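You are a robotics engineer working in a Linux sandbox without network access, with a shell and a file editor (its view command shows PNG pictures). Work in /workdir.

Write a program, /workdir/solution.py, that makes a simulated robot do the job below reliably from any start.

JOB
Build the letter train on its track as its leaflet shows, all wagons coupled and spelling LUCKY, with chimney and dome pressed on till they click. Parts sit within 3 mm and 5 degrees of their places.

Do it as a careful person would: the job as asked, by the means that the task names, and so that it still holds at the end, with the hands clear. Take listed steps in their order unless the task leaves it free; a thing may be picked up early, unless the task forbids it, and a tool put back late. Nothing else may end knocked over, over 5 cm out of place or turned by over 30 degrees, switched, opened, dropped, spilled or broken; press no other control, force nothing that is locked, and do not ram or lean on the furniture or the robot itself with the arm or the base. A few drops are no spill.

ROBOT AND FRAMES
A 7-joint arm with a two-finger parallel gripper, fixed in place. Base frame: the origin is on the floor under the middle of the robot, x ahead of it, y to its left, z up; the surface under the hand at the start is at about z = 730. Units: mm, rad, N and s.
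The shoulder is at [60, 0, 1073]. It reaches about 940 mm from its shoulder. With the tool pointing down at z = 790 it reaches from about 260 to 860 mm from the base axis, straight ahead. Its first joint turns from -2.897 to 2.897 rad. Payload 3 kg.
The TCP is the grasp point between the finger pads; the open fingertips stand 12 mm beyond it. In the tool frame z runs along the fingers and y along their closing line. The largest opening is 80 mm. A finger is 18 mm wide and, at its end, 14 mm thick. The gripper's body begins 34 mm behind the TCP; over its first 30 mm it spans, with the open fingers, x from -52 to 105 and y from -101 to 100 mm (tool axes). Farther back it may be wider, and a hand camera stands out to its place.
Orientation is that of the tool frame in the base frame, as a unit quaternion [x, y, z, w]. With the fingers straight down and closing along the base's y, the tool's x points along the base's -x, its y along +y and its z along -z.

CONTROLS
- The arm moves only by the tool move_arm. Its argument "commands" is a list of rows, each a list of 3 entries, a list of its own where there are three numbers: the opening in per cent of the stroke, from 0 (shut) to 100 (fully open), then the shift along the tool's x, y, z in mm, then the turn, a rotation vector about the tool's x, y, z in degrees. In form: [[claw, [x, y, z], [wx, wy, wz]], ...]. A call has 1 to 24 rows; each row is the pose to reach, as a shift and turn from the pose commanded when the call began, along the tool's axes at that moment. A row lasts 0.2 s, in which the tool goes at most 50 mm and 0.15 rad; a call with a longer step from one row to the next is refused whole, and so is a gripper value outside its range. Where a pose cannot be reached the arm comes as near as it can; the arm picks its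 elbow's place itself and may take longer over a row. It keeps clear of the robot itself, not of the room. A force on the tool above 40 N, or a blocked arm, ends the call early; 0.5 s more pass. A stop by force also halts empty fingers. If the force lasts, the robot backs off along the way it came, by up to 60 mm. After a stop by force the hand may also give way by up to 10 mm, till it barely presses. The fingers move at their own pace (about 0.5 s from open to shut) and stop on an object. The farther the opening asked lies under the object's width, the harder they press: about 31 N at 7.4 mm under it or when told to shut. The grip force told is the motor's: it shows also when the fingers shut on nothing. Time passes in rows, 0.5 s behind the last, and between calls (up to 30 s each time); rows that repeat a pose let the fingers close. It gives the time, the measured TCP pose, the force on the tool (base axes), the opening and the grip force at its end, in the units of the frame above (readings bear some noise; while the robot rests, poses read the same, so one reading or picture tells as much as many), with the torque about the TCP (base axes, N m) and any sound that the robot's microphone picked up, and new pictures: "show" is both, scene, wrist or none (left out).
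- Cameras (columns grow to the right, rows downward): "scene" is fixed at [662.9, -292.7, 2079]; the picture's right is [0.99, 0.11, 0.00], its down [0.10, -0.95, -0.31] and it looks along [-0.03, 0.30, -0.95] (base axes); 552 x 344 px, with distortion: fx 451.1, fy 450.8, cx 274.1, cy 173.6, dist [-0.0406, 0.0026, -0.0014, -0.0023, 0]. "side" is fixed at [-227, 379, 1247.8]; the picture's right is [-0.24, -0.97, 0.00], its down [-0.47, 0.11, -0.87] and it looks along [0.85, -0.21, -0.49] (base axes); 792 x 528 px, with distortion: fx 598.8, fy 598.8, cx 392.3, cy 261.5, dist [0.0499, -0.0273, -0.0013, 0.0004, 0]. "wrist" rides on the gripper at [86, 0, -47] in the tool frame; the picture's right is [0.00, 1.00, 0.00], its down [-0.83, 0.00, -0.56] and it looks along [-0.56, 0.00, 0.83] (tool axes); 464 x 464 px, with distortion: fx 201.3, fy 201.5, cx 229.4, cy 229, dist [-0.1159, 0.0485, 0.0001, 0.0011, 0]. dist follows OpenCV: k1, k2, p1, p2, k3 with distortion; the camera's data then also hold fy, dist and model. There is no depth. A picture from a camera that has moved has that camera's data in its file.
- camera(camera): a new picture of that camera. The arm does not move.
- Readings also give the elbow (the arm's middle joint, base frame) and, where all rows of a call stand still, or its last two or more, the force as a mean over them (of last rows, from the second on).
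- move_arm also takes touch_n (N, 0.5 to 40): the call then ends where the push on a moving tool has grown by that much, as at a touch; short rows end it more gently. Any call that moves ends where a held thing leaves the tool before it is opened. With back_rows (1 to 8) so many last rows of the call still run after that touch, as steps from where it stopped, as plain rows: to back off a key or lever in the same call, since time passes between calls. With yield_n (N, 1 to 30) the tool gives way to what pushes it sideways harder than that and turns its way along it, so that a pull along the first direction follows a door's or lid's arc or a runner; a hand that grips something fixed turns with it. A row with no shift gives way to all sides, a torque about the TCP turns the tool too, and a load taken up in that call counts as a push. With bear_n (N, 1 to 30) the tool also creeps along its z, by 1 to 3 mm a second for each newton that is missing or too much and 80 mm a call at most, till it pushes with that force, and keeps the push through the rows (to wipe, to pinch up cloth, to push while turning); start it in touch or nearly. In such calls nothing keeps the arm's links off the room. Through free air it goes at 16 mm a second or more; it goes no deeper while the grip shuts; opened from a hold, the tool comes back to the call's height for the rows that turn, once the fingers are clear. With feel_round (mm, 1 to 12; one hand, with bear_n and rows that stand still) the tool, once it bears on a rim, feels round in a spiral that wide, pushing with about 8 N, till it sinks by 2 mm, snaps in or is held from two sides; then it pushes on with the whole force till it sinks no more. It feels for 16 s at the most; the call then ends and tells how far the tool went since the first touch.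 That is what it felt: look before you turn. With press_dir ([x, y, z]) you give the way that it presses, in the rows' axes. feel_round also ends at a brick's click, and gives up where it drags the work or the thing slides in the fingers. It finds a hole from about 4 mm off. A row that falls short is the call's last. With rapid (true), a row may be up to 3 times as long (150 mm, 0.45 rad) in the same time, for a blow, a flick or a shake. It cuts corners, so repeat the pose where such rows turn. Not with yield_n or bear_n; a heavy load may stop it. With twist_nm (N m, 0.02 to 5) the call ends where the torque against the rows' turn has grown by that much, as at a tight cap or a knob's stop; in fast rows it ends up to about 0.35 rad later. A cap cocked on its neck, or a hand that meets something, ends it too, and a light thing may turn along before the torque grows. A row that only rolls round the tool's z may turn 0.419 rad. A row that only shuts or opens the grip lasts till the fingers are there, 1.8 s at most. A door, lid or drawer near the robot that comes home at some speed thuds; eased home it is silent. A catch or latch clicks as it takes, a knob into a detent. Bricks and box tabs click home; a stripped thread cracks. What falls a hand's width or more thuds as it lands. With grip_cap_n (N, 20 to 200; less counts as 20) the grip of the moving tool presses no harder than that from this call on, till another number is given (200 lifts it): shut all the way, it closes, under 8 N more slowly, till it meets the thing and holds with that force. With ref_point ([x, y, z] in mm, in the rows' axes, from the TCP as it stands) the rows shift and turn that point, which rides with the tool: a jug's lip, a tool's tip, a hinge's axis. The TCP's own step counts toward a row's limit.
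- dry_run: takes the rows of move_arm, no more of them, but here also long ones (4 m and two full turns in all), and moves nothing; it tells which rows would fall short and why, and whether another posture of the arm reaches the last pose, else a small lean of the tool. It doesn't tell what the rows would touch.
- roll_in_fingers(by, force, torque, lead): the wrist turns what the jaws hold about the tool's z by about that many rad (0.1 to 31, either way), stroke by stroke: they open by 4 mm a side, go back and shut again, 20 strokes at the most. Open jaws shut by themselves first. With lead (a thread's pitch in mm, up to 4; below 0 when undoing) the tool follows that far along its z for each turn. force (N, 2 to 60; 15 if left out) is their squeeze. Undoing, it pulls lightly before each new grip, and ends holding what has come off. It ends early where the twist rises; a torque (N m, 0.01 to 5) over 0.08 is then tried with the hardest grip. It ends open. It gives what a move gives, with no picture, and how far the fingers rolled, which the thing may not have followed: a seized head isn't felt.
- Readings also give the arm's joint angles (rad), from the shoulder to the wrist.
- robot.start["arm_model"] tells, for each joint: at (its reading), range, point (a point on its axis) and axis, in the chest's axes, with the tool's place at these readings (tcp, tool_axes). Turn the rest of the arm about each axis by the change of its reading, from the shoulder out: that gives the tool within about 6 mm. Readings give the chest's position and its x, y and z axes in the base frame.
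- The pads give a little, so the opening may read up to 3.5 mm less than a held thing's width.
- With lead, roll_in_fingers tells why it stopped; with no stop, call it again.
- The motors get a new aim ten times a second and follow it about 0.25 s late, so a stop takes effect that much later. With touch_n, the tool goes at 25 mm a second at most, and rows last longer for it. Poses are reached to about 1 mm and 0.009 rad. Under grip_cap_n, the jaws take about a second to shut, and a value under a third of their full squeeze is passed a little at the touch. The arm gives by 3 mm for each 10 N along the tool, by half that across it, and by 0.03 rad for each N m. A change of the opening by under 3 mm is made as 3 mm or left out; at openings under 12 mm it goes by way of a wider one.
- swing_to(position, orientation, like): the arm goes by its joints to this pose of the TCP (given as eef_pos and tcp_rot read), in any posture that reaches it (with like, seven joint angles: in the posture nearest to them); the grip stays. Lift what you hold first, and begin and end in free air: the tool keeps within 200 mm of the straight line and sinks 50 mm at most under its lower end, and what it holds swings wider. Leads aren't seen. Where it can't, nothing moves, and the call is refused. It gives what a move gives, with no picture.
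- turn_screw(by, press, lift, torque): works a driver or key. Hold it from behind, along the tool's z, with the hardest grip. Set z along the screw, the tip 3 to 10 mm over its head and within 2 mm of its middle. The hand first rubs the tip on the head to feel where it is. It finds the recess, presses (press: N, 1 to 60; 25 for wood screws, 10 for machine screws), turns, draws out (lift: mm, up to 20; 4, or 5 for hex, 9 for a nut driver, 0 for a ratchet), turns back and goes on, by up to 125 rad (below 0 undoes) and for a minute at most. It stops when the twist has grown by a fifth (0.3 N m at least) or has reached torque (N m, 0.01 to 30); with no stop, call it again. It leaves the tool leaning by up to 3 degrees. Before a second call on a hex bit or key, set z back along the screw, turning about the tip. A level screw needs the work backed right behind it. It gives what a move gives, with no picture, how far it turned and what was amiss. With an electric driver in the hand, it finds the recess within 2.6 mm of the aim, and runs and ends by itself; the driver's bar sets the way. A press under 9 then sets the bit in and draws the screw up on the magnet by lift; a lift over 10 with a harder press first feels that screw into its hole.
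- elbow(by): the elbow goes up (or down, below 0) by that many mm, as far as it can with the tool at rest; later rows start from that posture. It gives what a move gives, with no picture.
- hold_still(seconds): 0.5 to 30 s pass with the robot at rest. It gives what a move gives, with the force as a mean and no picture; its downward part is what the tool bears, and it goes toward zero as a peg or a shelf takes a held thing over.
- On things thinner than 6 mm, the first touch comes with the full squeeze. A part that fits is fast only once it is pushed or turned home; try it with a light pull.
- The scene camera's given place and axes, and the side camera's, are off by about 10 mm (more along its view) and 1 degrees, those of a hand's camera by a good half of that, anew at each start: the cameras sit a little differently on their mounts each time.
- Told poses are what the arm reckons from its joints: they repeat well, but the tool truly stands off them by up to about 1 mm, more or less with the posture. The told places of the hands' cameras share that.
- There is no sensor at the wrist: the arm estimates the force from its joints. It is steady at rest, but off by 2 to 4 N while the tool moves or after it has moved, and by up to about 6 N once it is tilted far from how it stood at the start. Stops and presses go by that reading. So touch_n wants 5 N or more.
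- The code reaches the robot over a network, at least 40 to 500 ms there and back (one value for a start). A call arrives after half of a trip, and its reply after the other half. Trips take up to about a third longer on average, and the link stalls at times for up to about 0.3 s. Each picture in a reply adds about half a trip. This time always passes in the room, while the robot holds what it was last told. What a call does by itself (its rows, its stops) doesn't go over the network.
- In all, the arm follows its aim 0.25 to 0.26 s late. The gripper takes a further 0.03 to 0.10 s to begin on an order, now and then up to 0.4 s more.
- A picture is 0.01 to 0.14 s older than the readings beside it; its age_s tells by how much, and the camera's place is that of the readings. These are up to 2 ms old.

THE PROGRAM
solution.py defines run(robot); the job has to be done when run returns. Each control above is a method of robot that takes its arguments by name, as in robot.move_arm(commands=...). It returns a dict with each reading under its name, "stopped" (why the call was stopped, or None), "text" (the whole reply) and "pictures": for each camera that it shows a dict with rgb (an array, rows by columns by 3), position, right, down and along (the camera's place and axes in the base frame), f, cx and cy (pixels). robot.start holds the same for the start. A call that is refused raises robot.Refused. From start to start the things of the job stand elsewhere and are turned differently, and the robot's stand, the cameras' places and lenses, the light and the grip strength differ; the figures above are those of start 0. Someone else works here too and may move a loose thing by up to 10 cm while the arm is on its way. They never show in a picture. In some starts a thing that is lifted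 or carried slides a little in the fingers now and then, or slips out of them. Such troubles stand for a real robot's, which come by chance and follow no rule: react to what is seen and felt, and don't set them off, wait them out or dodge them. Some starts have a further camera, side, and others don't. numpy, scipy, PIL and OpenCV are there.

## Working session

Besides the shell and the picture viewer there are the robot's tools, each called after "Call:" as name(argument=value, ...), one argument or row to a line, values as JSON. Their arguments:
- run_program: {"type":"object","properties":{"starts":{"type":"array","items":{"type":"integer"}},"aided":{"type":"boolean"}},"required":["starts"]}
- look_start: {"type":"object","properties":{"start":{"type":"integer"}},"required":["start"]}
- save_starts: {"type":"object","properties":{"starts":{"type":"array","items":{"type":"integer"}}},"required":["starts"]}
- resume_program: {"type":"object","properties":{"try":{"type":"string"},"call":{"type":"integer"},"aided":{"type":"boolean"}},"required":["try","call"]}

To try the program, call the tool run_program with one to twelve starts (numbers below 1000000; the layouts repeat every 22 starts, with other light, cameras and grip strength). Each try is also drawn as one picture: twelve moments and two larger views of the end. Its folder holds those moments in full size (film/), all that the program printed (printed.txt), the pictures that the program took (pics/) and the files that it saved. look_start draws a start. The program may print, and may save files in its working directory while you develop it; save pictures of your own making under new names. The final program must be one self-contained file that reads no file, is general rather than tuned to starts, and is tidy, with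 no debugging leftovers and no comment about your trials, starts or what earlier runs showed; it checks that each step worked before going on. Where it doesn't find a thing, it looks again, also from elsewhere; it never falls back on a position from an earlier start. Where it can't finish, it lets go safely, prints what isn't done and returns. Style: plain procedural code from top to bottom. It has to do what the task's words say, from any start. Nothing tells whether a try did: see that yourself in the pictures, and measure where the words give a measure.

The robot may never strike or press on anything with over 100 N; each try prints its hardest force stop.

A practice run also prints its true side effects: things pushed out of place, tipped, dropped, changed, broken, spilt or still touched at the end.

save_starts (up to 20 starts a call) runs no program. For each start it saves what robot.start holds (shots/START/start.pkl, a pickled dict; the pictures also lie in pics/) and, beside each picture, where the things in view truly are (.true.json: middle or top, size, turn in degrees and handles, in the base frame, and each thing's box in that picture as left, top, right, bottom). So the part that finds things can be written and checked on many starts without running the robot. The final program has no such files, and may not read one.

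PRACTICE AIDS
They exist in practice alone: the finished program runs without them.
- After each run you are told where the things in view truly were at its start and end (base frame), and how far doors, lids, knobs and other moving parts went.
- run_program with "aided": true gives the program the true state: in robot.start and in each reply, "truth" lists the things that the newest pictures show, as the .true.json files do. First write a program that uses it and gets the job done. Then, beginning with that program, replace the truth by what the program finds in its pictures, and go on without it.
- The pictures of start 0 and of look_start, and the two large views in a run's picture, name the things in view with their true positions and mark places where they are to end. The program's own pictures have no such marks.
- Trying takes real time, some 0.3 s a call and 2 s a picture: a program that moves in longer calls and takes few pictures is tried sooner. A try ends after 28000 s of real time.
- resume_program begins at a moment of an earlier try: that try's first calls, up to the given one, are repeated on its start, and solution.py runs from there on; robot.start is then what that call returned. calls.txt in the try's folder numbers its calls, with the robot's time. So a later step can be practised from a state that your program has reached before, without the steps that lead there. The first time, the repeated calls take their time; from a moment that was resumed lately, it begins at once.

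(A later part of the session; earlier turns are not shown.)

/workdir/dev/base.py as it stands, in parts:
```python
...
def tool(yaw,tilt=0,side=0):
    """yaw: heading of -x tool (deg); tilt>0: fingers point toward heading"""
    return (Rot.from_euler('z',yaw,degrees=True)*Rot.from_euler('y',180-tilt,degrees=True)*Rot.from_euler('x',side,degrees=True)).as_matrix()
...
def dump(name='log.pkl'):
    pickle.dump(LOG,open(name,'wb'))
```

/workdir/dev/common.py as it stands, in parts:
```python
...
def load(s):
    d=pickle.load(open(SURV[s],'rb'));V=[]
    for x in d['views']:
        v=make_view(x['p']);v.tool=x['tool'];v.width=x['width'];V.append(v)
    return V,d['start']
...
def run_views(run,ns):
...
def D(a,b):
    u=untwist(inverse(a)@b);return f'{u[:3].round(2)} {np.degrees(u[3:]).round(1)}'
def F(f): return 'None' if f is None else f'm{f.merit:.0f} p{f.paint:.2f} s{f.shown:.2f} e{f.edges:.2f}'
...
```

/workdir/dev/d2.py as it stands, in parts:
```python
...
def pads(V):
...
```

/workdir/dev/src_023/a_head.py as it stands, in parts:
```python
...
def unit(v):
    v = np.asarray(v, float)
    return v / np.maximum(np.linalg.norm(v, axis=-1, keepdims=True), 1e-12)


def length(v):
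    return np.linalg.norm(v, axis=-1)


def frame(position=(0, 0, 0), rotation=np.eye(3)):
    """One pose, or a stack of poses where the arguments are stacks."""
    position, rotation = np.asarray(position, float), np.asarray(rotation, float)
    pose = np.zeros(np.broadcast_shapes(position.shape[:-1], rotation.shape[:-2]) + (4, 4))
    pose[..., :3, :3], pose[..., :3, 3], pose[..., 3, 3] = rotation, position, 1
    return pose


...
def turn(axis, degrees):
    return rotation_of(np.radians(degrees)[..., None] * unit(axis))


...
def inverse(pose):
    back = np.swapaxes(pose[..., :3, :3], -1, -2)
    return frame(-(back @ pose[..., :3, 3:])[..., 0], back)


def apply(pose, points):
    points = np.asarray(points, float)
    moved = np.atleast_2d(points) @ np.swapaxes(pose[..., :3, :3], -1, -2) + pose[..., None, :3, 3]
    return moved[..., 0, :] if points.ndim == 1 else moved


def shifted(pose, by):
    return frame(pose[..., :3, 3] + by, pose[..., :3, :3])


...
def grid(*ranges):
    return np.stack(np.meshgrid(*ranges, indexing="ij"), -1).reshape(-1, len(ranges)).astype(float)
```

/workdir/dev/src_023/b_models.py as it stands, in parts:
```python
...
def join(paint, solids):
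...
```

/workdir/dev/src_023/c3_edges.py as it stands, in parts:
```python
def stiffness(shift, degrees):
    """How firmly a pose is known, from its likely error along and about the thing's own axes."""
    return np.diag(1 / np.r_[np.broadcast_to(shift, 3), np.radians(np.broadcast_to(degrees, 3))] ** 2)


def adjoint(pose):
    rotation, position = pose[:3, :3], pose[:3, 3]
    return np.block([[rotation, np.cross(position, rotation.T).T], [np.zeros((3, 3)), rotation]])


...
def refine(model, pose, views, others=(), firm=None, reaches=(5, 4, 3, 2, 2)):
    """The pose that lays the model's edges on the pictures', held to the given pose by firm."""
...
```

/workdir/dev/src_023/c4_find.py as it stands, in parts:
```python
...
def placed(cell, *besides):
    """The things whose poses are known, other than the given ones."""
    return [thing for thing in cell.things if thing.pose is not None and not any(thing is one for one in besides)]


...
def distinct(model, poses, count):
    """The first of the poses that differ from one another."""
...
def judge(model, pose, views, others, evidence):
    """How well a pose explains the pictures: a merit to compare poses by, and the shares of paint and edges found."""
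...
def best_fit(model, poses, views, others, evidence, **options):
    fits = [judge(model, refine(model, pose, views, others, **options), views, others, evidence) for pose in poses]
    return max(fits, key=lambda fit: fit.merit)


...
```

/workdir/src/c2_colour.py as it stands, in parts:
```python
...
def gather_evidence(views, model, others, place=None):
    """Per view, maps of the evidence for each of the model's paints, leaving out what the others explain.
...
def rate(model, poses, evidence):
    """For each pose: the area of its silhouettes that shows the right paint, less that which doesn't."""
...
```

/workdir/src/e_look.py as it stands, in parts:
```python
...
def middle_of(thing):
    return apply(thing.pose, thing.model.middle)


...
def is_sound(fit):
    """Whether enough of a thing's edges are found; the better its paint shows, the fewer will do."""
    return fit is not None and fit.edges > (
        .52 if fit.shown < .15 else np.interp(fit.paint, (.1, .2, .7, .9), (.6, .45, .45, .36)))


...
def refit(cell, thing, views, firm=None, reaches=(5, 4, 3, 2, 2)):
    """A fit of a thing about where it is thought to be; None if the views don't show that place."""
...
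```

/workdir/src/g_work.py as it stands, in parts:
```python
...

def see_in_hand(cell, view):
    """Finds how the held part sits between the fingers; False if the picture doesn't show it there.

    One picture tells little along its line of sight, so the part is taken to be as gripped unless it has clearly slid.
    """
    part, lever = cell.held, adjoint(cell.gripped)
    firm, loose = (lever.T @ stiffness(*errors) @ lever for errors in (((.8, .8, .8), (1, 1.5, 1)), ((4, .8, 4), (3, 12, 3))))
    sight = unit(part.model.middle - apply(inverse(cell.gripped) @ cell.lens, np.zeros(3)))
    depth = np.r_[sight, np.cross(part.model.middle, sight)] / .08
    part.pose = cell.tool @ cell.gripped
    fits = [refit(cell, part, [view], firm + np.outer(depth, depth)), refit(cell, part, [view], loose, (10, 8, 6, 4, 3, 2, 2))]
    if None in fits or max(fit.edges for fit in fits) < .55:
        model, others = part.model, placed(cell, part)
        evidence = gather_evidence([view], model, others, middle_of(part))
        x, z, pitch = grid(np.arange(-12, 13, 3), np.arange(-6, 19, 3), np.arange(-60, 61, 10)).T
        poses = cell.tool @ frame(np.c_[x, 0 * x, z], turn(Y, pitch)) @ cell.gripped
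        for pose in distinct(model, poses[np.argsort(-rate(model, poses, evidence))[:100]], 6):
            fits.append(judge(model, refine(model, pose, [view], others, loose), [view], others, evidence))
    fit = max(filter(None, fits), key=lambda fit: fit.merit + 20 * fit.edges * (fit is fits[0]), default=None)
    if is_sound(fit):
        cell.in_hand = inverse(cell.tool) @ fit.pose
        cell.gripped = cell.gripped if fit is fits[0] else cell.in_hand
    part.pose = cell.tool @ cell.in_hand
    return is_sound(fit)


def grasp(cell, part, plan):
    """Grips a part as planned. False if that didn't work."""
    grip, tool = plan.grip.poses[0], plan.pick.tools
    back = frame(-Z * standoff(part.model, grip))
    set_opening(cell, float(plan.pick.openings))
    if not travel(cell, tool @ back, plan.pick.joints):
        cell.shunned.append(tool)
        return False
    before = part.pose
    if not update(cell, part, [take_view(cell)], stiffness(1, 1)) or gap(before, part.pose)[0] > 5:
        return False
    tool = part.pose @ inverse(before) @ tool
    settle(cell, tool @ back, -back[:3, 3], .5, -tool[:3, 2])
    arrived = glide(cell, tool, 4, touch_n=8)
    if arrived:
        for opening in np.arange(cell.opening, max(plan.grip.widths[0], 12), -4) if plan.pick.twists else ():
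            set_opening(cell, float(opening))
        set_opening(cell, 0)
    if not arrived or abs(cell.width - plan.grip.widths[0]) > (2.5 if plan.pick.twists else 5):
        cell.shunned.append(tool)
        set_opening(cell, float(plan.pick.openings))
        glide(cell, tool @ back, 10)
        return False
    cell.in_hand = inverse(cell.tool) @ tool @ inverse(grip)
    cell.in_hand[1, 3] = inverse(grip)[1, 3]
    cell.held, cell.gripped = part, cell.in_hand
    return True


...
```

```bash
cd /workdir && sed -n '/^def gather_evidence/,$p' src/c2_colour.py; cat src/d_arm.py
```

```text
def gather_evidence(views, model, others, place=None):
    """Per view, maps of the evidence for each of the model's paints, leaving out what the others explain.

    If the model's place is given, others of another colour that stand behind it count against it.
    """
    paints = np.unique(model.aspects.paints)
    evidence = []
    for view in views:
        taken, eye = np.zeros(view.labels.shape, np.uint8), view.pose[:3, 3]
        for other in others:
            if place is None or model.paint in other.model.paints or length(middle_of(other) - eye) < length(place - eye) + 8:
                draw_hulls(taken, view, other.pose, other.model.hulls)
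        labels = np.where(cv2.dilate(taken, np.ones((4, 4))), UNKNOWN, view.labels)
        maps = np.vstack([cv2.GaussianBlur(agreement(paint)[labels], (0, 0), 1) for paint in paints])
        offsets = np.zeros(len(PAINTS))
        offsets[paints] = np.arange(len(paints)) * view.size[1]
        evidence.append(Bag(view=view, maps=maps, offsets=offsets))
    return evidence


def read_evidence(item, points, paints):
    pixels = project(item.view, points)
    inside = (points[..., 2] > 20) & (pixels > 0).all(-1) & (pixels < item.view.size - 1).all(-1)
    pixels[..., 1] += item.offsets[paints]
    return look_up(item.maps, pixels) * inside


def rate(model, poses, evidence):
    """For each pose: the area of its silhouettes that shows the right paint, less that which doesn't."""
    total = np.zeros(len(poses))
    for item in evidence:
        seen = (inverse(item.view.pose) @ poses).astype(np.float32)
        toward = -(apply(seen, model.middle)[:, None] @ seen[:, :3, :3])[:, 0]
        aspect = (toward @ DIRECTIONS.T).argmax(1)
        points = model.aspects.points[aspect] @ np.swapaxes(seen[:, :3, :3], 1, 2) + seen[:, None, :3, 3]
        total += read_evidence(item, points, model.aspects.paints[aspect]).mean(1) * model.aspects.areas[aspect]
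    return total / max(len(evidence), 1)


def off_table(model, poses):
    """Lifts those of the poses that would sink into the table."""
    lowest = (poses[..., 2, :3] @ model.corners.T).min(-1) + poses[..., 2, 3]
    return poses if model.flat else shifted(poses, np.maximum(TABLE - 1 - lowest, 0)[..., None] * Z)


def climb(model, poses, evidence, stages):
    """Improves the best of the poses by random steps; a stage is (poses kept, step in mm, step in degrees)."""
    random = np.random.default_rng(0)
    free, poses = (1, 1, 0, 0, 0, 1) if model.flat else 1, off_table(model, poses)
    scores = np.concatenate([rate(model, poses[first:first + 2000], evidence) for first in range(0, len(poses), 2000)])
    for keep, shift, degrees in stages:
        best = np.argsort(-scores)[:keep]
        poses, scores = poses[best], scores[best]
        for _ in range(3):
            steps = random.normal(size=(4, len(poses), 6)) * np.repeat((shift, np.radians(degrees)), 3) * free
            steps[0, :, 3:], steps[1, :, :3] = 0, 0
            tried = off_table(model, poses @ frame(model.middle) @ twist(steps) @ frame(-model.middle))
            rated = rate(model, tried.reshape(-1, 4, 4), evidence).reshape(4, -1)
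            pick = rated.argmax(0), np.arange(len(poses))
            better = rated[pick] > scores
            poses[better], scores[better] = tried[pick][better], rated[pick][better]
    order = np.argsort(-scores)
    return poses[order], scores[order]


# ---------------------------------------------------------------- the arm and the room it has

MAP_CORNER, MAP_CELL, MAP_SIZE = np.array([-1000., -1200.]), 1.25, 1920


def make_arm(start):
    model = start["arm_model"]
    chest = frame(start["chest position"], np.array(start["chest axes"]).T)
    points = apply(chest, model["point"])
    tool = chest @ frame(model["tcp"], Rotation.from_matrix(np.array(model["tool_axes"]).T).as_matrix())
    return Bag(at=np.array(model["at"]), limits=np.array(model["range"]).T, points=points, tool=tool,
               axes=unit(np.array(model["axis"]) @ chest[:3, :3].T), shoulder=points[0])


def forward(arm, joints):
    """For rows of joint angles: the tool's poses, how each joint would move it, and the wrist's centre."""
    link, points, axes = frame(np.zeros((len(joints), 3))), [], []
    for point, axis, change in zip(arm.points, arm.axes, (joints - arm.at).T):
        points.append(apply(link, point))
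        axes.append(link[:, :3, :3] @ axis)
        swing = rotation_of(change[:, None] * axis)
        link = link @ frame(point - swing @ point, swing)
    tools, points, axes = link @ arm.tool, np.stack(points, 1), np.stack(axes, 1)
    return tools, np.concatenate([np.cross(axes, tools[:, None, :3, 3] - points) / 300, axes], 2), points[:, 5]


def converge(arm, goals, joints):
    """Joint angles for a stack of tool poses, found from a guess; and a strain that is inf where there are none."""
    low, high = arm.limits
    damping = np.diag([1e-4, 1e-4, .1, 1e-4, .005, 1e-4, 1e-4])
    for _ in range(20):
        tools, rates, _ = forward(arm, joints)
        miss = np.c_[(goals[:, :3, 3] - tools[:, :3, 3]) / 300,
                     vector_of(goals[:, :3, :3] @ np.swapaxes(tools[:, :3, :3], 1, 2))]
        step = np.linalg.solve(rates @ np.swapaxes(rates, 1, 2) + damping, rates @ miss[..., None])[..., 0]
        joints = joints + step / np.maximum(np.abs(step).max(1, keepdims=True) / .5, 1)
        joints[:, 3] = np.maximum(joints[:, 3], .62)
    joints[:, 6] = (joints[:, 6] - low[6]) % (2 * np.pi) + low[6]
    spare = np.minimum(joints - low, high - joints).min(1)
    strain = (4 * np.maximum(1 - joints[:, 3], 0) + 4 * np.maximum(.4 - spare, 0) + 1.5 * np.abs(joints[:, 2])
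              + np.interp(np.abs(joints[:, 4]), (0, 2, 2.9), (0, .6, 5)) + 2 * np.maximum(.3 - np.abs(joints[:, 5]), 0))
    return joints, np.where((length(miss) < .003) & (spare > .1), strain, np.inf)


def solve_joints(arm, goals):
    """Elbow-up joint angles for a stack of tool poses, and their strain."""
    wrists = goals[:, :3, 3] - 207 * goals[:, :3, 2] - arm.shoulder
    bearing = np.arctan2(wrists[:, 1], wrists[:, 0])
    local = rotation_of(-bearing[:, None] * Z) @ goals[:, :3, :3]
    spin = np.arctan2(local[:, 1, 0] + local[:, 0, 1], local[:, 1, 1] - local[:, 0, 0])
    roll = np.arctan2(local[:, 1, 2], -local[:, :, 2] @ unit((1, 0, .55)))
    guess = np.tile([0, .4, 0, 1.7, 0, 1.04, 0], (len(goals), 1))
    guess[:, 0], guess[:, 6] = bearing, spin
    joints, strain = converge(arm, goals, guess)
    again = np.flatnonzero((strain > 1) & (goals[:, 2, 2] > -.94))
    guess[:, 4], guess[:, 5], guess[:, 6] = roll, .6, spin - .8 * roll
    other, other_strain = converge(arm, goals[again], guess[again])
    better = other_strain < strain[again]
    joints[again[better]], strain[again[better]] = other[better], other_strain[better]
    return joints, strain


def hand_solids(opening, margin=0.0):
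    """Both fingers and the gripper's body in the tool frame."""
    solids = []
    for side in (-1, 1):
        def section(inner, outer, half, z):
            return rect(-half - margin, half + margin, side * (opening / 2 + inner - margin),
                        side * (opening / 2 + outer + margin), z)
        solids += [loft([section(0, 14, 9, 12), section(0, 14, 9, -6)]),
                   loft([section(5, 15, 9, -6), section(12, 27, 10.5, -24)]),
                   loft([section(5, 27, 10.5, -24), section(5, 27, 10.5, -34)])]
    return solids + [box(-19 - margin, 19 + margin, -103 - margin, 103 + margin, -130, -34 + margin)]


def make_hand():
    """Points on one finger, and on all that rides above the fingers."""
    z, across, deep = grid((12, 9, 5, 1, -3, -6, -10, -15, -20, -24, -34), np.linspace(-1, 1, 5), np.linspace(0, 1, 4)).T
    half, inner, outer = (np.interp(z, (-24, -7, -6), sizes) for sizes in ((10.5, 9, 9), (12, 5, 0), (27, 15, 14)))
    finger = np.c_[across * half, inner + deep * (outer - inner), z]
    body = join("pale", hand_solids(0, 3)[6:] + [
        box(-56, -20, -20, 20, -88, -40), box(20, 70, -12, 12, -105, -60), box(68, 110, -22, 22, -90, -34),
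        lathe((0, 0, 0), Z, [(-290, 55), (-100, 50)])])
    near, far = sample_skin(body, 7).points, sample_skin(body, 18).points
    return Bag(finger=finger, body=np.vstack([near[near[:, 2] > -62], far[far[:, 2] <= -62]]))


def hand_points(cell, opening):
    finger = cell.hand.finger + Y * opening / 2
    return np.vstack([finger, finger * (1, -1, 1), cell.hand.body])


def map_cells(points):
    cells = np.clip(((points[..., :2] - MAP_CORNER) / MAP_CELL).astype(int), 0, MAP_SIZE - 1)
    return cells[..., 0], cells[..., 1]


def map_heights(cell, margin, without=()):
    """The height of whatever stands within margin of each place."""
    heights = np.full((MAP_SIZE, MAP_SIZE), cell.table, np.float32)
    for thing in cell.things:
        if thing.pose is not None and thing is not cell.held and not any(thing is other for other in without):
            points = apply(thing.pose, thing.model.skin.points)
            np.maximum.at(heights, map_cells(points), points[:, 2].astype(np.float32))
    cv2.circle(heights, [int(index) for index in map_cells(cell.arm.shoulder)[::-1]], int(150 / MAP_CELL), 1300, -1)
    size = 2 * round(margin / MAP_CELL) + 1
    return cv2.dilate(heights, cv2.getStructuringElement(cv2.MORPH_ELLIPSE, (size, size)))


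def headroom(heights, poses, points):
    """How far the lowest of the points stays above the map, for each of a stack of poses."""
    rooms = [np.zeros(0)]
    for first in range(0, len(poses), 200):
        moved = apply(poses[first:first + 200], points)
        rooms.append((moved[..., 2] - heights[map_cells(moved)]).min(1))
    return np.concatenate(rooms)


def lose(thing):
    thing.last_seen, thing.pose, thing.seated = apply(thing.pose, thing.model.middle), None, False


def note(cell, reply):
    cell.reply, cell.joints, cell.width = reply, np.array(reply["joint angles"]), reply["width"]
    cell.tool = frame(reply["eef_pos"], Rotation.from_quat(reply["tcp_rot"]).as_matrix())
    cell.clicked |= any(sound in reply["text"] for sound in ("snap", "click"))
    if cell.held and cell.width < 4:
        lose(cell.held)
        cell.held = None
    if cell.held:
        cell.held.pose = cell.tool @ cell.in_hand


def follow(cell, poses, **options):
    """Moves the tool through the poses, one to a row. False if the move was cut short."""
    origin, held = cell.tool, cell.held
    for first in range(0, len(poses), 24):
        stretch = np.array(poses[first:first + 24])
        rows = [[cell.opening * 1.25, step[:3].tolist(), np.degrees(step[3:]).tolist()]
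                for step in untwist(inverse(origin) @ stretch)]
        note(cell, cell.robot.move_arm(commands=rows, **options))
        origin = stretch[-1]
        if cell.reply["stopped"] or cell.held is not held or gap(origin, cell.tool)[0] > 12:
            return False
    return True


def line(start, end, stride):
    """Poses at even steps on the straight way from start to end."""
    distance, angle = gap(start, end)
    count = int(max(distance / stride, angle / min(stride, 7))) + 1
    shares = np.arange(1, count + 1)[:, None] / count
    swing = vector_of(start[:3, :3].T @ end[:3, :3])
    return frame(start[:3, 3] + shares * (end[:3, 3] - start[:3, 3]), start[:3, :3] @ rotation_of(shares * swing))


def glide(cell, goal, stride=20, **options):
    return follow(cell, line(cell.tool, goal, stride), **options)


def set_opening(cell, opening):
    if opening != cell.opening:
        cell.opening = opening
        follow(cell, [cell.tool])


def open_wide(cell):
    """Opens the fingers fully, after rising clear of all that they would sweep."""
    if cell.opening != 80:
        swept = np.vstack([hand_points(cell, opening) for opening in np.linspace(cell.width, 80, 4)])
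        lack = 6 - headroom(map_heights(cell, 6), cell.tool[None], swept)[0]
        if lack > 0:
            glide(cell, shifted(cell.tool, Z * lack), 10)
        set_opening(cell, 80)


def thin_out(poses, stride):
    """As few of the closely spaced poses as rows of that length allow."""
    kept = [poses[0]]
    for pose, following in zip(poses[1:], poses[2:]):
        distance, angle = gap(kept[-1], following)
        if distance > stride or angle > stride / 5.6:
            kept.append(pose)
    return kept[1:] + [poses[-1]]


def carried_points(cell):
    """Points on the hand and on what it holds, in the tool frame."""
    load = [apply(cell.in_hand, cell.held.model.probes.points)] if cell.held else []
    return np.vstack([hand_points(cell, cell.width)] + load)


def route(cell, goal, joints):
    """Poses from here to goal: straight up, across as low as there is room, and straight down.

    A load is carried more slowly, well within reach and well in from the table's near edge.
    """
    heights, points, stride = map_heights(cell, 9), carried_points(cell), 30 if cell.held else 42
    shares = np.linspace(0, 1, 16 + int(np.abs(joints - cell.joints) @ (70, 70, 70, 55, 35, 35, 30)))[:, None]
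    way = forward(cell.arm, cell.joints + shares * (joints - cell.joints))[0]
    misses = untwist(inverse(way[[0, -1]]) @ (cell.tool, goal))
    way = way @ twist(misses[0] + shares * (misses[1] - misses[0]))
    inward = (cell.arm.shoulder - way[:, :3, 3]) * (1, 1, 0)
    ways = [shifted(way, bow * unit(inward) * np.sin(np.pi * shares)) for bow in (0, 50, 110)]
    for way in ways if cell.held else ():
        ramp = np.minimum(shares, 1 - shares) * (gap(cell.tool, goal)[0] + 4 * gap(cell.tool, goal)[1]) * 1.5
        spare = 770 - length((way[:, :3, 3] - cell.arm.shoulder)[:, :2])[:, None]
        exposed = -180 - apply(inverse(cell.bench), way[:, :3, 3])[:, 1:2]
        way[:, :3, 3] += np.clip(-spare, 0, ramp) * unit(inward)
        way[:, :3, 3] += np.clip(np.minimum(exposed, spare), 0, ramp) * cell.bench[:3, 1]
    needs = [way[:, 2, 3] + 9 - headroom(heights, way, points) for way in ways]
    best = np.argmin([need.max() + 20 * bow for bow, need in enumerate(needs)])
    across, short = ways[best], needs[best] > way[:, 2, 3]
    if not short.any():
        return thin_out(across, stride) + [goal]
    across[:, 2, 3] = np.maximum(across[:, 2, 3], needs[best][short].max())
    return [*line(cell.tool, across[0], 30), across[0], *thin_out(across, stride), across[-1], *line(across[-1], goal, 30), goal]


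def turn_joints(cell, joints):
    """Takes the arm to these joint angles, in short swings. False if the robot finds no way."""
    for way in np.linspace(cell.joints, joints, 2 + int(np.abs(joints - cell.joints)[:4].max() / .8))[1:]:
        pose = forward(cell.arm, way[None])[0][0]
        try:
            note(cell, cell.robot.swing_to(position=pose[:3, 3].tolist(), like=way.tolist(),
                                           orientation=Rotation.from_matrix(pose[:3, :3]).as_quat().tolist()))
        except cell.robot.Refused:
            return False
    return True


def swing(cell, goal, joints):
    """Goes high up, and by the joints to above goal, so that the arm takes about that posture.

    If the forearm is caught behind the post on the robot's stand, it is raised and brought round on the inside.
    """
    glide(cell, shifted(cell.tool, Z * max(TABLE + 260 - cell.tool[2, 3], 1)))
    above = shifted(goal, Z * max(TABLE + 260 - goal[2, 3], 1))
    (end,), (strain,) = converge(cell.arm, above[None], joints[None])
    if np.isfinite(strain) and not turn_joints(cell, end) and cell.joints[1] < -.3 and not cell.held:
        pivot = frame(cell.arm.shoulder)
        follow(cell, pivot @ frame(rotation=turn(Z, np.arange(3, 22, 3))) @ inverse(pivot) @ cell.tool)
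        raised = np.r_[cell.joints[:3], 1.1, cell.joints[4:]]
        for way in (raised, np.r_[.6, -.6, 0, 1.3, 0, end[5:]], np.r_[.6, end[1:]], end):
            turn_joints(cell, way)


def travel(cell, goal, joints):
    """Takes the tool to goal, by way of a swing where the arm's posture is in the way. True if it gets there."""
    held = cell.held
    for attempt in range(2):
        if attempt or cell.joints[1] < 0:
            swing(cell, goal, joints)
        follow(cell, route(cell, goal, joints))
        if cell.held is not held or length(cell.reply["contact_force"]) > 20:
            return False
        if gap(cell.tool, goal)[0] < 5 and gap(cell.tool, goal)[1] < 2:
            return True
    return False


def settle(cell, goal, point, within, away=Z):
    """Brings a point that rides with the tool to within that distance of where goal puts it.

    The joints stick a little, so each correction comes in by the same small loop.
    """
    aside = unit(np.cross(Z, goal[:3, 3] - cell.arm.shoulder))
    loop = [shifted(goal, by * away + out * aside) for by, out in ((9, 2), (9, 2), (7, 0), (3.5, 0), (0, 0))]
    for _ in range(5):
        follow(cell, loop)
        if length(np.cross(apply(cell.tool, point) - apply(goal, point), away)) < within and gap(cell.tool, goal)[1] < .8:
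            break
```

```bash
cd /workdir && cat > dev/ih.py <<'E'
# offline see_in_hand on all held pictures of runs
from common import *
import re
def cases(run):
    sh=pickle.load(open(run+'/shots.pkl','rb'));return [s for s in sh if s['held']]
def setup(run,n):
    cell,(v,)=run_views(run,[n]);s=[x for x in pickle.load(open(run+'/shots.pkl','rb')) if x['n']==n][0]
    cell.tool=s['tool'];c=[t for t in cell.things if t.name==s['held'] and t.pose is not None]
    cell.held=min(c,key=lambda t:length(t.pose[:3,3]-cell.tool[:3,3]));cell.in_hand=cell.gripped=inverse(cell.tool)@cell.held.pose;cell.width=s['width']
    return cell,v
if __name__=='__main__':
    run='/workdir/runs/'+sys.argv[1]
    for n in map(int,sys.argv[2:]):
        cell,v=setup(run,n);part=cell.held;model=part.model;others=placed(cell,part)
        ev=gather_evidence([v],model,others,middle_of(part))
        print(n,part.name)
        for z in range(0,31,3):
            p=shifted(part.pose,-z*Z);f=judge(model,refine(model,p,[v],others,stiffness(2,3)),[v],others,ev)
            print(z,round(rate(model,p[None],ev)[0]),F(f),D(part.pose,f.pose))
        t=time.time();b=cell.in_hand;r=see_in_hand(cell,v);print(r,D(b,cell.in_hand),time.time()-t)
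E
cd dev && python ih.py 026_start129 21 105 106; cd ..; grep -ac 'in hand False' runs/02[3-6]*/log.txt | grep -v ':0'; grep -ah 'in hand True' runs/02[2-6]*/log.txt | python -c "
import sys,re,numpy as np
for l in sys.stdin:
    a,b=[np.array(x.split(),float) for x in re.findall(r'\[(.*?)\]',l)]
    if np.linalg.norm(a)>2.5 or np.linalg.norm(b)>5: print(a,b)
"
```

```text
21 chassis
0 944 m20 p0.54 s0.50 e0.15 [ 0.18 -0.47 -0.18] [ 0.1 -0.1  0.1]
3 1360 m181 p0.86 s0.50 e0.32 [ 0.32 -0.42 -4.55] [-0.1 -0.9  0.1]
6 1618 m370 p0.86 s0.52 e0.65 [ 0.19 -0.47 -5.71] [-0.2  0.7  0. ]
9 1520 m173 p0.87 s0.48 e0.32 [ 0.49 -0.27 -7.75] [-0.1 -0.7 -0. ]
12 1392 m87 p0.76 s0.51 e0.19 [  0.08  -0.39 -11.43] [-0.2  0.2 -0. ]
15 1416 m39 p0.65 s0.53 e0.15 [  0.84   1.05 -14.68] [ 2.6 -1.  -0.4]
18 1518 m35 p0.64 s0.66 e0.09 [ -0.08   1.25 -17.72] [ 2.7  0.4 -0.5]
21 1573 m37 p0.61 s0.68 e0.12 [  0.31  -0.1  -20.08] [ 0.6 -0.4  0.2]
24 1648 m22 p0.55 s0.74 e0.10 [  0.12   0.03 -23.37] [-0.   1.1  0.1]
27 1609 m91 p0.56 s0.80 e0.16 [  0.21   0.9  -27.14] [ 0.7 -1.  -0.7]
30 1705 m66 p0.54 s0.82 e0.10 [ -0.07   0.84 -29.03] [ 1.9  0.8 -0.4]
True [ 0.19 -0.45 -5.71] [-0.2  0.7  0. ] 0.22579431533813477
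105 cab
0 487 m91 p0.29 s0.66 e0.56 [-0.3  -0.69  0.12] [1.  1.3 1.8]
3 411 m32 p0.18 s0.79 e0.27 [ 0.26 -0.17 -3.1 ] [ 0.4 -0.9 -0.9]
6 583 m48 p0.29 s0.82 e0.22 [-0.02 -0.2  -5.98] [ 0.3  0.7 -0.7]
9 748 m99 p0.34 s0.84 e0.37 [-0.3  -0.1  -8.77] [ 0.9  1.4 -0.5]
12 888 m103 p0.40 s0.83 e0.32 [  0.43  -0.19 -12.  ] [-0.  -1.2 -1.2]
15 1274 m162 p0.61 s0.82 e0.34 [  0.94  -0.34 -16.2 ] [-0.  -3.  -0.5]
18 1500 m210 p0.73 s0.82 e0.41 [ -0.35  -0.46 -18.48] [-0.3  1.3 -0.4]
21 1920 m264 p0.88 s0.84 e0.45 [  1.13  -0.18 -21.42] [ 0.1 -3.  -1.1]
24 2164 m404 p1.00 s0.85 e0.93 [  0.34  -0.43 -25.15] [-0.  -0.4 -0.2]
27 2199 m403 p1.00 s0.85 e0.93 [  0.33  -0.44 -25.17] [-0.  -0.4 -0.1]
30 1942 m284 p0.90 s0.84 e0.55 [ -1.03  -0.54 -30.1 ] [-0.2  2.3 -0.1]
True [-0.2  -0.3  -0.15] [1.3 0.8 0.3] 0.03598284721374512
106 cab
0 -287 m-37 p-0.34 s0.32 e0.35 [ 0.2  -0.25  0.09] [-0.7 -0.5  0.1]
3 -453 m-78 p-0.42 s0.45 e0.26 [ 0.13 -0.55 -3.56] [-0.3 -0.4  1.5]
6 -341 m-71 p-0.31 s0.44 e0.24 [ 0.04 -0.52 -5.61] [-1.1  0.2  0.6]
9 -293 m-52 p-0.27 s0.41 e0.29 [-0.05 -0.57 -8.33] [-1.1  0.5  0.6]
12 -236 m-30 p-0.26 s0.33 e0.34 [ -0.52  -0.35 -11.06] [-0.6  2.7 -0. ]
15 46 m7 p0.05 s0.30 e0.36 [  0.18  -0.68 -15.04] [-1.  -0.2  0.7]
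18 154 m25 p0.23 s0.27 e0.37 [ -0.28  -0.88 -18.06] [-1.   1.3  1.3]
21 392 m50 p0.64 s0.22 e0.36 [  0.82  -1.25 -21.06] [-0.9 -1.9  3.1]
24 483 m197 p1.00 s0.21 e0.95 [  0.79  -0.64 -24.81] [-1.  -0.9 -0.3]
27 576 m196 p1.00 s0.20 e0.95 [  0.77  -0.64 -24.83] [-1.  -0.8 -0.3]
30 469 m91 p1.00 s0.18 e0.53 [ -0.79  -0.65 -29.79] [-1.1  2.1 -0.8]
False [0. 0. 0.] [0. 0. 0.] 0.13300752639770508
runs/023_start111/log.txt:2
runs/023_start113/log.txt:2
runs/023_start117/log.txt:1
runs/023_start121/log.txt:15
runs/024_start118/log.txt:2
runs/024_start124/log.txt:3
runs/024_start17/log.txt:3
runs/026_start129/log.txt:6
runs/026_start134/log.txt:1
runs/026_start135/log.txt:1
[ 0.77  0.29 -4.6 ] [ 0.  -0.3  0.1]
[1.37 0.04 0.19] [-0.1 -7.4 -0.1]
[-6.73 -0.02 -3.92] [ 0.5 -0.3  1.8]
[-12.64   0.28 -11.31] [-0.1 17.   0.1]
[ 3.05 -0.58  0.09] [ 2.2 -0.7  1. ]
[-0.16 -0.5   0.97] [ 1.  -5.6  0.7]
[-0.5   1.12 -2.25] [ 0.   4.8 -0.7]
[ 0.14 -0.16 -6.38] [ 0.7 -0.2  0.8]
[ 2.21 -0.36 -2.01] [ 0.4 -0.9 -0.1]
[-1.86 -0.59  1.68] [-0.6 -1.3 -0.8]
[  9.91  -0.2  -21.31] [-0.1 -8.9  0.1]
[ 0.58  0.07 -3.09] [ 0.1 -0.3  0. ]
[-1.77 -0.3  -0.16] [-0.3 11.1 -0. ]
[ 2.81 -0.61 -1.14] [-0.8 -3.  -1.1]
[-9.3  -1.04 -4.94] [-0.2  9.9  0.1]
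[ 1.41  0.44 -3.57] [-0.5 -0.3 -0. ]
[ 2.51 -0.25 -1.02] [ 0.6 -3.1  0.2]
[ 1.31  0.45 -6.26] [-0.1  0.7 -0. ]
[ 3.25 -0.09 -1.94] [ 0.1 -8.3 -0.1]
[-0.81  0.12 -6.54] [ 0.1 -0.  -0.2]
[-2.56 -0.77  0.25] [-0.3  1.1 -0.4]
[ 2.03 -0.38 -2.07] [-0.2 -0.8  0.6]
[ 2.55  0.15 -1.6 ] [-0.9 -6.9  0.1]
[ 2.51  0.21 -3.02] [ 0.6 -5.2 -0.2]
[-0.31 -0.14 -4.18] [-0.7  1.7  0. ]
[-15.4   -0.03 -13.28] [-0.1  0.8  1.1]
[-1.62  0.56 -4.  ] [-0.8  3.4  0.1]
[-8.82  0.07 -6.42] [ 0.7 33.7 -0.1]
[12.98 -0.02  0.43] [  0.6 -19.6  -0.1]
[  1.36   0.06 -11.78] [ 0.6 -1.1  0.7]
[ -0.2    0.16 -13.01] [-0.9 -0.5 -0.2]
[ 0.5  -0.07 -3.17] [0.1 3.5 0.1]
[ 2.91 -0.1  -2.48] [ 0.4 -1.9  0.1]
[ -0.33  -0.17 -10.03] [ 0.2 -0.4  0.1]
[-0.39 -0.15 -2.81] [0.  2.2 0. ]
[-1.45 -0.18  0.14] [-0.4  6.7  0.1]
[-10.37  -1.15  -6.31] [-0.7  9.8 -1. ]
```

```bash
cd /workdir && cat > dev/gf.py <<'E'
import re,glob,numpy as np,collections
n=0;bad=collections.defaultdict(list)
for f in sorted(glob.glob('/workdir/runs/02[3-6]*/log.txt')):
    L=open(f,errors='ignore').read().split('\n');step=None
    for i,l in enumerate(L):
        m=re.match(r'== (\w+) #',l)
        if m: step=m.group(1)
        if l.strip().startswith('in hand True'):
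            for k in (1,2):
                m=re.match(r' +refit ([\w ]+) pic(\d+)x1 m(\S+) p(\S+) s(\S+) e(\S+)',L[i+k])
                if not m: break
                n+=1;p,s,e=map(float,m.groups()[3:])
                if not e>(.52 if s<.15 else np.interp(p,(.1,.2,.7,.9),(.6,.45,.45,.36))): bad[f.split('/')[-2]].append(f'{step}>{m.group(1)}@{m.group(2)} p{p} s{s} e{e}')
print(n)
for k,v in bad.items(): print(k,len(v),'; '.join(v[:7]))
E
python dev/gf.py; grep -a -B3 'in hand False' runs/026_start13[45]/log.txt runs/024_start{118,124,17}/log.txt runs/023_start11[137]/log.txt| grep -a refit | cut -c1-130; cat src/h_track.py | head -60
```

```text
733
023_start110 1 dome>boiler@117 p-0.0 s0.0 e0.49
023_start111 2 wagon>wagon@64 p0.0 s0.0 e0.0; dome>boiler@121 p1.0 s0.06 e0.48
023_start114 1 dome>boiler@120 p0.99 s0.06 e0.47
023_start117 3 dome>boiler@143 p0.0 s0.0 e0.0; dome>boiler@144 p0.0 s0.0 e0.0; dome>boiler@145 p0.0 s0.0 e0.0
023_start119 2 wagon>wagon@48 p0.0 s0.0 e0.0; dome>boiler@129 p0.97 s0.11 e0.45
023_start121 1 roof>cab@132 p0.0 s0.0 e0.0
024_start115 1 dome>boiler@124 p0.0 s0.0 e0.47
024_start122 2 wagon>wagon@48 p0.0 s0.0 e0.0; cab>chassis@84 p-1.0 s0.06 e0.0
024_start123 1 cab>chassis@132 p-0.72 s0.09 e0.0
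024_start124 1 cab>chassis@99 p-0.9 s0.08 e0.0
024_start126 2 boiler>chassis@106 p0.75 s0.65 e0.38; dome>boiler@145 p0.93 s0.02 e0.46
026_start125 5 cab>chassis@90 p-0.86 s0.08 e0.0; dome>boiler@120 p1.0 s0.02 e0.38; dome>boiler@121 p0.0 s0.0 e0.0; dome>boiler@122 p0.0 s0.0 e0.0; dome>boiler@123 p0.0 s0.0 e0.0
026_start128 1 dome>engine board@134 p0.18 s0.09 e0.51
026_start129 136 cab>chassis@113 p-0.18 s0.24 e0.24; cab>chassis@119 p-0.44 s0.2 e0.31; cab>chassis@120 p-0.64 s0.16 e0.27; cab>chassis@121 p-0.61 s0.17 e0.27; cab>chassis@122 p-0.63 s0.12 e0.3; cab>chassis@128 p-0.63 s0.17 e0.28; cab>chassis@129 p-0.76 s0.15 e0.3
026_start130 3 wagon>wagon@48 p0.0 s0.0 e0.0; cab>chassis@94 p-1.0 s0.09 e0.0; dome>engine board@148 p0.05 s0.18 e0.56
026_start131 1 dome>boiler@126 p0.86 s0.09 e0.45
026_start134 1 cab>chassis@84 p-1.0 s0.09 e0.0
026_start143 2 roof>cab@122 p0.0 s0.0 e0.0; dome>boiler@149 p0.82 s0.05 e0.43
runs/026_start134/log.txt-      refit roof pic93x1 m12 p-0.19 s0.57 e0.58 [ 0.4  -0.17 -0.54] [-0.1 -1.1 -0. ]
runs/026_start134/log.txt-      refit roof pic93x1 m19 p-0.19 s0.56 e0.63 [1.26 0.07 0.  ] [-0.1 -1.2 -0.1]
runs/026_start135/log.txt-      refit boiler pic88x1 m131 p0.60 s0.49 e0.45 [-0.2  -0.01  0.04] [-0.2  0.5 -0.2]
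runs/026_start135/log.txt-      refit boiler pic88x1 m127 p0.59 s0.49 e0.44 [-0.25 -0.09  0.18] [-0.3  0.6 -0.2]
runs/024_start118/log.txt-      refit wagon pic47x1 m74 p0.57 s0.67 e0.22 [-0.28  0.59 -0.14] [1.1 0.8 0. ]
runs/024_start118/log.txt-      refit wagon pic47x1 m65 p0.52 s0.66 e0.23 [-0.64  1.47  0.27] [2.4 0.6 1.7]
runs/024_start118/log.txt-    refit wagon pic48x1 m70 p0.55 s0.67 e0.22 [-0.2   0.52 -0.11] [ 1.   0.5 -0.3]
runs/024_start118/log.txt-    refit wagon pic48x1 m58 p0.44 s0.67 e0.26 [-0.6   1.39  1.07] [ 1.4 -0.2  1.9]
runs/024_start124/log.txt-      refit wagon pic42x1 m106 p0.52 s0.62 e0.39 [-0.38 -0.23 -0.28] [0.1 1.  0.3]
runs/024_start124/log.txt-      refit wagon pic42x1 m125 p0.65 s0.60 e0.38 [-0.98 -0.   -1.21] [0.6 3.3 0.5]
runs/024_start124/log.txt-    refit wagon pic43x1 m105 p0.54 s0.62 e0.38 [-0.42 -0.15 -0.32] [0.1 1.1 0.2]
runs/024_start124/log.txt-    refit wagon pic43x1 m128 p0.66 s0.60 e0.38 [-1.11  0.03 -1.15] [0.4 3.5 0.5]
runs/024_start124/log.txt-    refit boiler pic84x1 m-20 p0.30 s0.65 e0.11 [-0.13  0.08  0.06] [-0.1  0.3 -0.8]
runs/024_start124/log.txt-    refit boiler pic84x1 m-15 p0.30 s0.65 e0.12 [0.14 0.17 0.2 ] [ 0.2  0.4 -1.5]
runs/024_start17/log.txt-      refit wagon pic44x1 m47 p0.48 s0.68 e0.19 [-0.17 -0.55 -0.33] [-0.8 -0.1 -0.7]
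runs/024_start17/log.txt-      refit wagon pic44x1 m61 p0.49 s0.69 e0.23 [ 0.02 -1.16 -0.64] [-1.5 -0.6 -2.2]
runs/024_start17/log.txt-      refit wagon pic64x1 m38 p0.60 s0.41 e0.25 [-0.19 -0.24  0.09] [-0.4  0.5 -0.7]
runs/024_start17/log.txt-      refit wagon pic64x1 m77 p0.59 s0.44 e0.35 [-0.98 -0.34  0.33] [ 0.3  3.  -0.2]
runs/024_start17/log.txt-    refit wagon pic65x1 m35 p0.58 s0.41 e0.24 [-0.44 -0.23  0.37] [ 0.2  0.9 -0.4]
runs/024_start17/log.txt-    refit wagon pic65x1 m77 p0.60 s0.44 e0.35 [-0.95 -0.31  0.33] [ 0.4  2.9 -0.2]
runs/023_start111/log.txt-      refit wagon pic30x1 m40 p0.34 s0.63 e0.27 [ 0.    0.36 -0.09] [ 0.1 -0.2  0.3]
runs/023_start111/log.txt-      refit wagon pic30x1 m68 p0.48 s0.62 e0.29 [ 0.22  0.13 -1.29] [ 1.3  0.6 -0.8]
runs/023_start111/log.txt-    refit wagon pic31x1 m39 p0.35 s0.63 e0.26 [-0.04  0.3  -0.11] [-0.  -0.1  0.1]
runs/023_start111/log.txt-    refit wagon pic31x1 m68 p0.48 s0.62 e0.29 [ 0.19  0.14 -1.21] [ 1.3  0.7 -0.8]
runs/023_start113/log.txt-      refit boiler pic85x1 m64 p0.02 s0.16 e0.49 [-0.24  0.19 -0.06] [ 0.1  0.6 -0.1]
runs/023_start113/log.txt-      refit boiler pic85x1 m78 p0.01 s0.16 e0.53 [-0.84  0.19  0.16] [ 0.   0.7 -0.1]
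runs/023_start113/log.txt-    refit boiler pic86x1 m65 p0.01 s0.17 e0.50 [-0.23  0.16 -0.06] [-0.   0.5 -0.1]
runs/023_start113/log.txt-    refit boiler pic86x1 m76 p-0.00 s0.16 e0.53 [-0.85  0.15  0.15] [-0.1  0.7 -0.1]
runs/023_start117/log.txt-    refit chimney pic124x1 m10 p0.88 s0.23 e0.28 [ 0.11  0.22 -0.09] [ 0.1 -1.1 -0. ]
runs/023_start117/log.txt-    refit chimney pic124x1 m11 p0.86 s0.22 e0.34 [-1.06  0.21  4.66] [ 2.4 -3.9  0.9]
# ---------------------------------------------------------------- moving the track

# Faces to push on: the middle of the top edge, the way of the push, the height of the floor, the opening.
TRACK_FACES = (((-235.3, 0, 44.9), -X, DECK + 8, 28), ((271.8, 0, DECK), -X, 4, 56),
               ((-248.4, 0, 44.9), X, DECK + 4, 28), ((257, 0, 32.7), X, DECK, 28), ((-271.8, 0, DECK), X, 4, 56))
# The buffer and the end stop, at the height to which the fingertips go down to pinch them.
TRACK_HANDLES = np.array([(-241.9, 0, DECK + 6), (262.8, 0, DECK + 1.5)])


def find_track(cell, track):
    """Finds the track anew, about where it is thought to be. False if the pictures don't bear it out."""
    views = [view for x in (-220, 220) for view in inspect(cell, apply(track.pose, (x, 0, DECK)), 190, 2)]
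    riders = [(part, inverse(track.pose) @ part.pose) for part in riders_of(cell, track)]
    others = [thing for thing in placed(cell, track) if not thing.seated]
    guesses = level_poses(levelled(track.pose), np.arange(-120, 121, 15), np.arange(-60, 61, 15), np.arange(-12, 13, 4))
    poses = track.pose, find_flat(track.model, views, guesses, others)[0]
    fits = []
    for pose in poses:
        pose = refine(track.model, pose, views, others, LEVEL, (10, 8, 6, 4, 3, 2, 2))
        fits.append((edge_support(track.model, pose, views, others), pose))
    (_, share), pose = max(fits, key=lambda fit: fit[0])
    if share > .3:
        track.pose = pose
        for part, offset in riders:
            part.pose = pose @ offset
    return share > .3


def plan_push(cell, track, shift):
    """The best stroke of the fingertips' sides that pushes the track lengthwise, or None.

    The fingers are spread to keep it straight, and shut where the hand has to stand askew to find room.
    """
    way, along = unit(shift), track.pose[:3, :3] @ unit(shift)
    across, options = np.cross(Z, way), []
    maps = [map_heights(cell, 3, without) for without in ([], [track], [track] + riders_of(cell, track))]
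    lean, tilt, spin = grid(np.arange(-45, 46, 7.5), np.arange(-30, 31, 10), np.arange(0, 360, 30)).T
    askew = (tilt != 0) | (spin % 180 != 0)
    rotations = turn(way, tilt) @ turn(across, lean) @ np.c_[way, -across, -Z] @ turn(Z, spin)
    costs = np.abs(lean) / 15 + (lean > 0) + np.abs(tilt) / 10 + 2 * askew + 2 * (spin % 90 != 0)
    for (edge, face_way, floor, spread), number in product(TRACK_FACES, np.argsort(costs)):
        if face_way @ way < .9:
            continue
        opening = 0 if askew[number] else spread
        points = hand_points(cell, opening)
        fingers = points[:2 * len(cell.hand.finger)] @ rotations[number].T
        height = floor + 2.5 - fingers[:, 2].min()
        tips = fingers[fingers[:, 2] + height < edge[2] + 3]
        place = np.array(edge) * (1, 1, 0) + Z * height - way * ((tips @ way).max() + 6) - across * (tips @ across).mean()
        start = track.pose @ frame(place, rotations[number])
        for share in (1, .5):
            tools = shifted(start, np.r_[0, 7, np.linspace(7, share * length(shift) + 6, 6)][:, None] * along)
            if all(headroom(heights, poses, points).min() > 1.5 for heights, poses in zip(maps, np.split(tools, (1, 2)))):
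                options.append(Bag(tools=tools[[0, -1]], opening=opening, cost=costs[number] + 8 * (1 - share)))
    if options:
        joints, strain = solve_joints(cell.arm, np.vstack([option.tools for option in options]))
        totals = [option.cost for option in options] + np.maximum(strain[::2], strain[1::2])
        best = totals.argmin()
        return Bag(joints=joints[2 * best], **vars(options[best])) if np.isfinite(totals[best]) else None
```

```bash
cd /workdir && cat dev/ed.py && cp src/g_work.py /tmp/g_old.py && python - <<'E'
import re
s=open('/workdir/src/g_work.py').read()
a=s.index('def see_in_hand');b=s.index('def grasp')
new='''def slid_fit(cell, view, firm):
    """The best fit of the held part among all the ways in which it can have slid and swung between the pads."""
    part, model, others = cell.held, cell.held.model, placed(cell, cell.held)
    evidence = gather_evidence([view], model, others, middle_of(part))

    def slid(pose, steps):
        x, z, pitch = steps.T
        return cell.tool @ frame(np.c_[x, 0 * x, z], turn(Y, pitch)) @ inverse(cell.tool) @ pose

    fall = np.arange(3, 34, 3)[:, None] * (-cell.tool[2, 0], -cell.tool[2, 2], 0)
    poses = slid(part.pose, grid(np.arange(-18, 19, 3), np.arange(-6, 28, 3), np.arange(-60, 61, 10)))
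    poses = [cell.tool @ cell.in_hand, *slid(part.pose, fall), *distinct(model, poses[np.argsort(-rate(model, poses, evidence))[:200]], 12)]
    fit = best_fit(model, poses, [view], others, evidence, firm=firm)
    random = np.random.default_rng(0)
    for _ in range(3):
        if fit.edges < .65:
            poses = slid(fit.pose, random.normal(size=(10, 3)) * (4, 4, 8))
            fit = max(fit, best_fit(model, poses, [view], others, evidence, firm=firm), key=lambda fit: fit.merit)
    return fit


def see_in_hand(cell, view):
    """Finds how the held part sits between the fingers; False if the picture doesn't show it there.

    One picture tells little along its line of sight, so the part is taken to be as gripped unless it has clearly slid.
    """
    part, lever = cell.held, adjoint(cell.gripped)
    firm, loose = (lever.T @ stiffness(*errors) @ lever for errors in (((.8, .8, .8), (1, 1.5, 1)), ((4, .8, 4), (3, 12, 3))))
    sight = unit(part.model.middle - apply(inverse(cell.gripped) @ cell.lens, np.zeros(3)))
    depth = np.r_[sight, np.cross(part.model.middle, sight)] / .08
    part.pose = cell.tool @ cell.gripped
    fits = [refit(cell, part, [view], firm + np.outer(depth, depth)), refit(cell, part, [view], loose, (10, 8, 6, 4, 3, 2, 2))]
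    if None in fits or fits[0].edges < .7 or fits[0].paint < .7:
        fits.append(slid_fit(cell, view, loose))
    cell.fits=fits
    fit = max(filter(None, fits), key=lambda fit: fit.merit + 20 * fit.edges * (fit is fits[0]))
    if is_sound(fit):
        cell.in_hand = inverse(cell.tool) @ fit.pose
        cell.gripped = cell.gripped if fit is fits[0] else cell.in_hand
    part.pose = cell.tool @ cell.in_hand
    return is_sound(fit)


'''
open('/workdir/src/g_work.py','w').write(s[:a]+new+s[b:])
open('/workdir/dev/old_sih.py','w').write(s[a:b].replace('def see_in_hand','def old_sih'))
E
cat > dev/ih2.py <<'E'
from common import *
exec(open('/workdir/dev/old_sih.py').read())
import functools
_l=pickle.load;_c={}
def cl(f):
    if f.name not in _c: _c[f.name]=_l(f)
    return _c[f.name]
pickle.load=cl
def setup(run,n):
    cell,(v,)=run_views(run,[n]);s=[x for x in pickle.load(open(run+'/shots.pkl','rb')) if x['n']==n][0]
    cell.tool=s['tool'];c=[t for t in cell.things if t.name==s['held'] and t.pose is not None]
    cell.held=min(c,key=lambda t:length(t.pose[:3,3]-cell.tool[:3,3]));cell.in_hand=cell.gripped=inverse(cell.tool)@cell.held.pose;cell.width=s['width']
    return cell,v
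if __name__=='__main__':
  out=[]
  for run in sorted(sum([glob.glob('/workdir/runs/'+a+'*') for a in sys.argv[2:]],[])):
    if not os.path.exists(run+'/shots.pkl'): continue
    S=[s for s in pickle.load(open(run+'/shots.pkl','rb')) if s['held']]
    if len(S)>90: S=S[:25]+S[-25:]
    for s in S:
        n=s['n']
        try: cell,v=setup(run,n)
        except Exception as e: continue
        b=cell.in_hand;r0=old_sih(cell,v);o=cell.in_hand;cell.in_hand=cell.gripped=b
        t=time.time();r=see_in_hand(cell,v);t=time.time()-t
        out.append(dict(run=run,n=n,name=s['held'],b=b,r0=r0,o=o,r=r,new=cell.in_hand,t=t,fits=cell.fits,tool=cell.tool))
    _c.clear()
  pickle.dump(out,open(sys.argv[1],'wb'))
E
cd dev; (OMP_NUM_THREADS=1 timeout 560 python ih2.py /tmp/ih_a.pkl 023 026_start12 & OMP_NUM_THREADS=1 timeout 560 python ih2.py /tmp/ih_b.pkl 024 026_start13 026_start14; wait); ls -la /tmp/ih_*
```

```text
def sub(p,a,b,n=1):
    p='/workdir/'+p;s=open(p).read();assert a in s,(p,a);open(p,'w').write(s.replace(a,b) if n==0 else s.replace(a,b,n))
def cut(p,a,b,new):
    p='/workdir/'+p;s=open(p).read();i=s.index(a);j=s.index(b,i) if b else len(s);open(p,'w').write(s[:i]+new+s[j:])
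-rw-r--r-- 1 agent agent 599889 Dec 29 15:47 /tmp/ih_a.pkl
-rw-r--r-- 1 agent agent 682086 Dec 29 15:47 /tmp/ih_b.pkl
```

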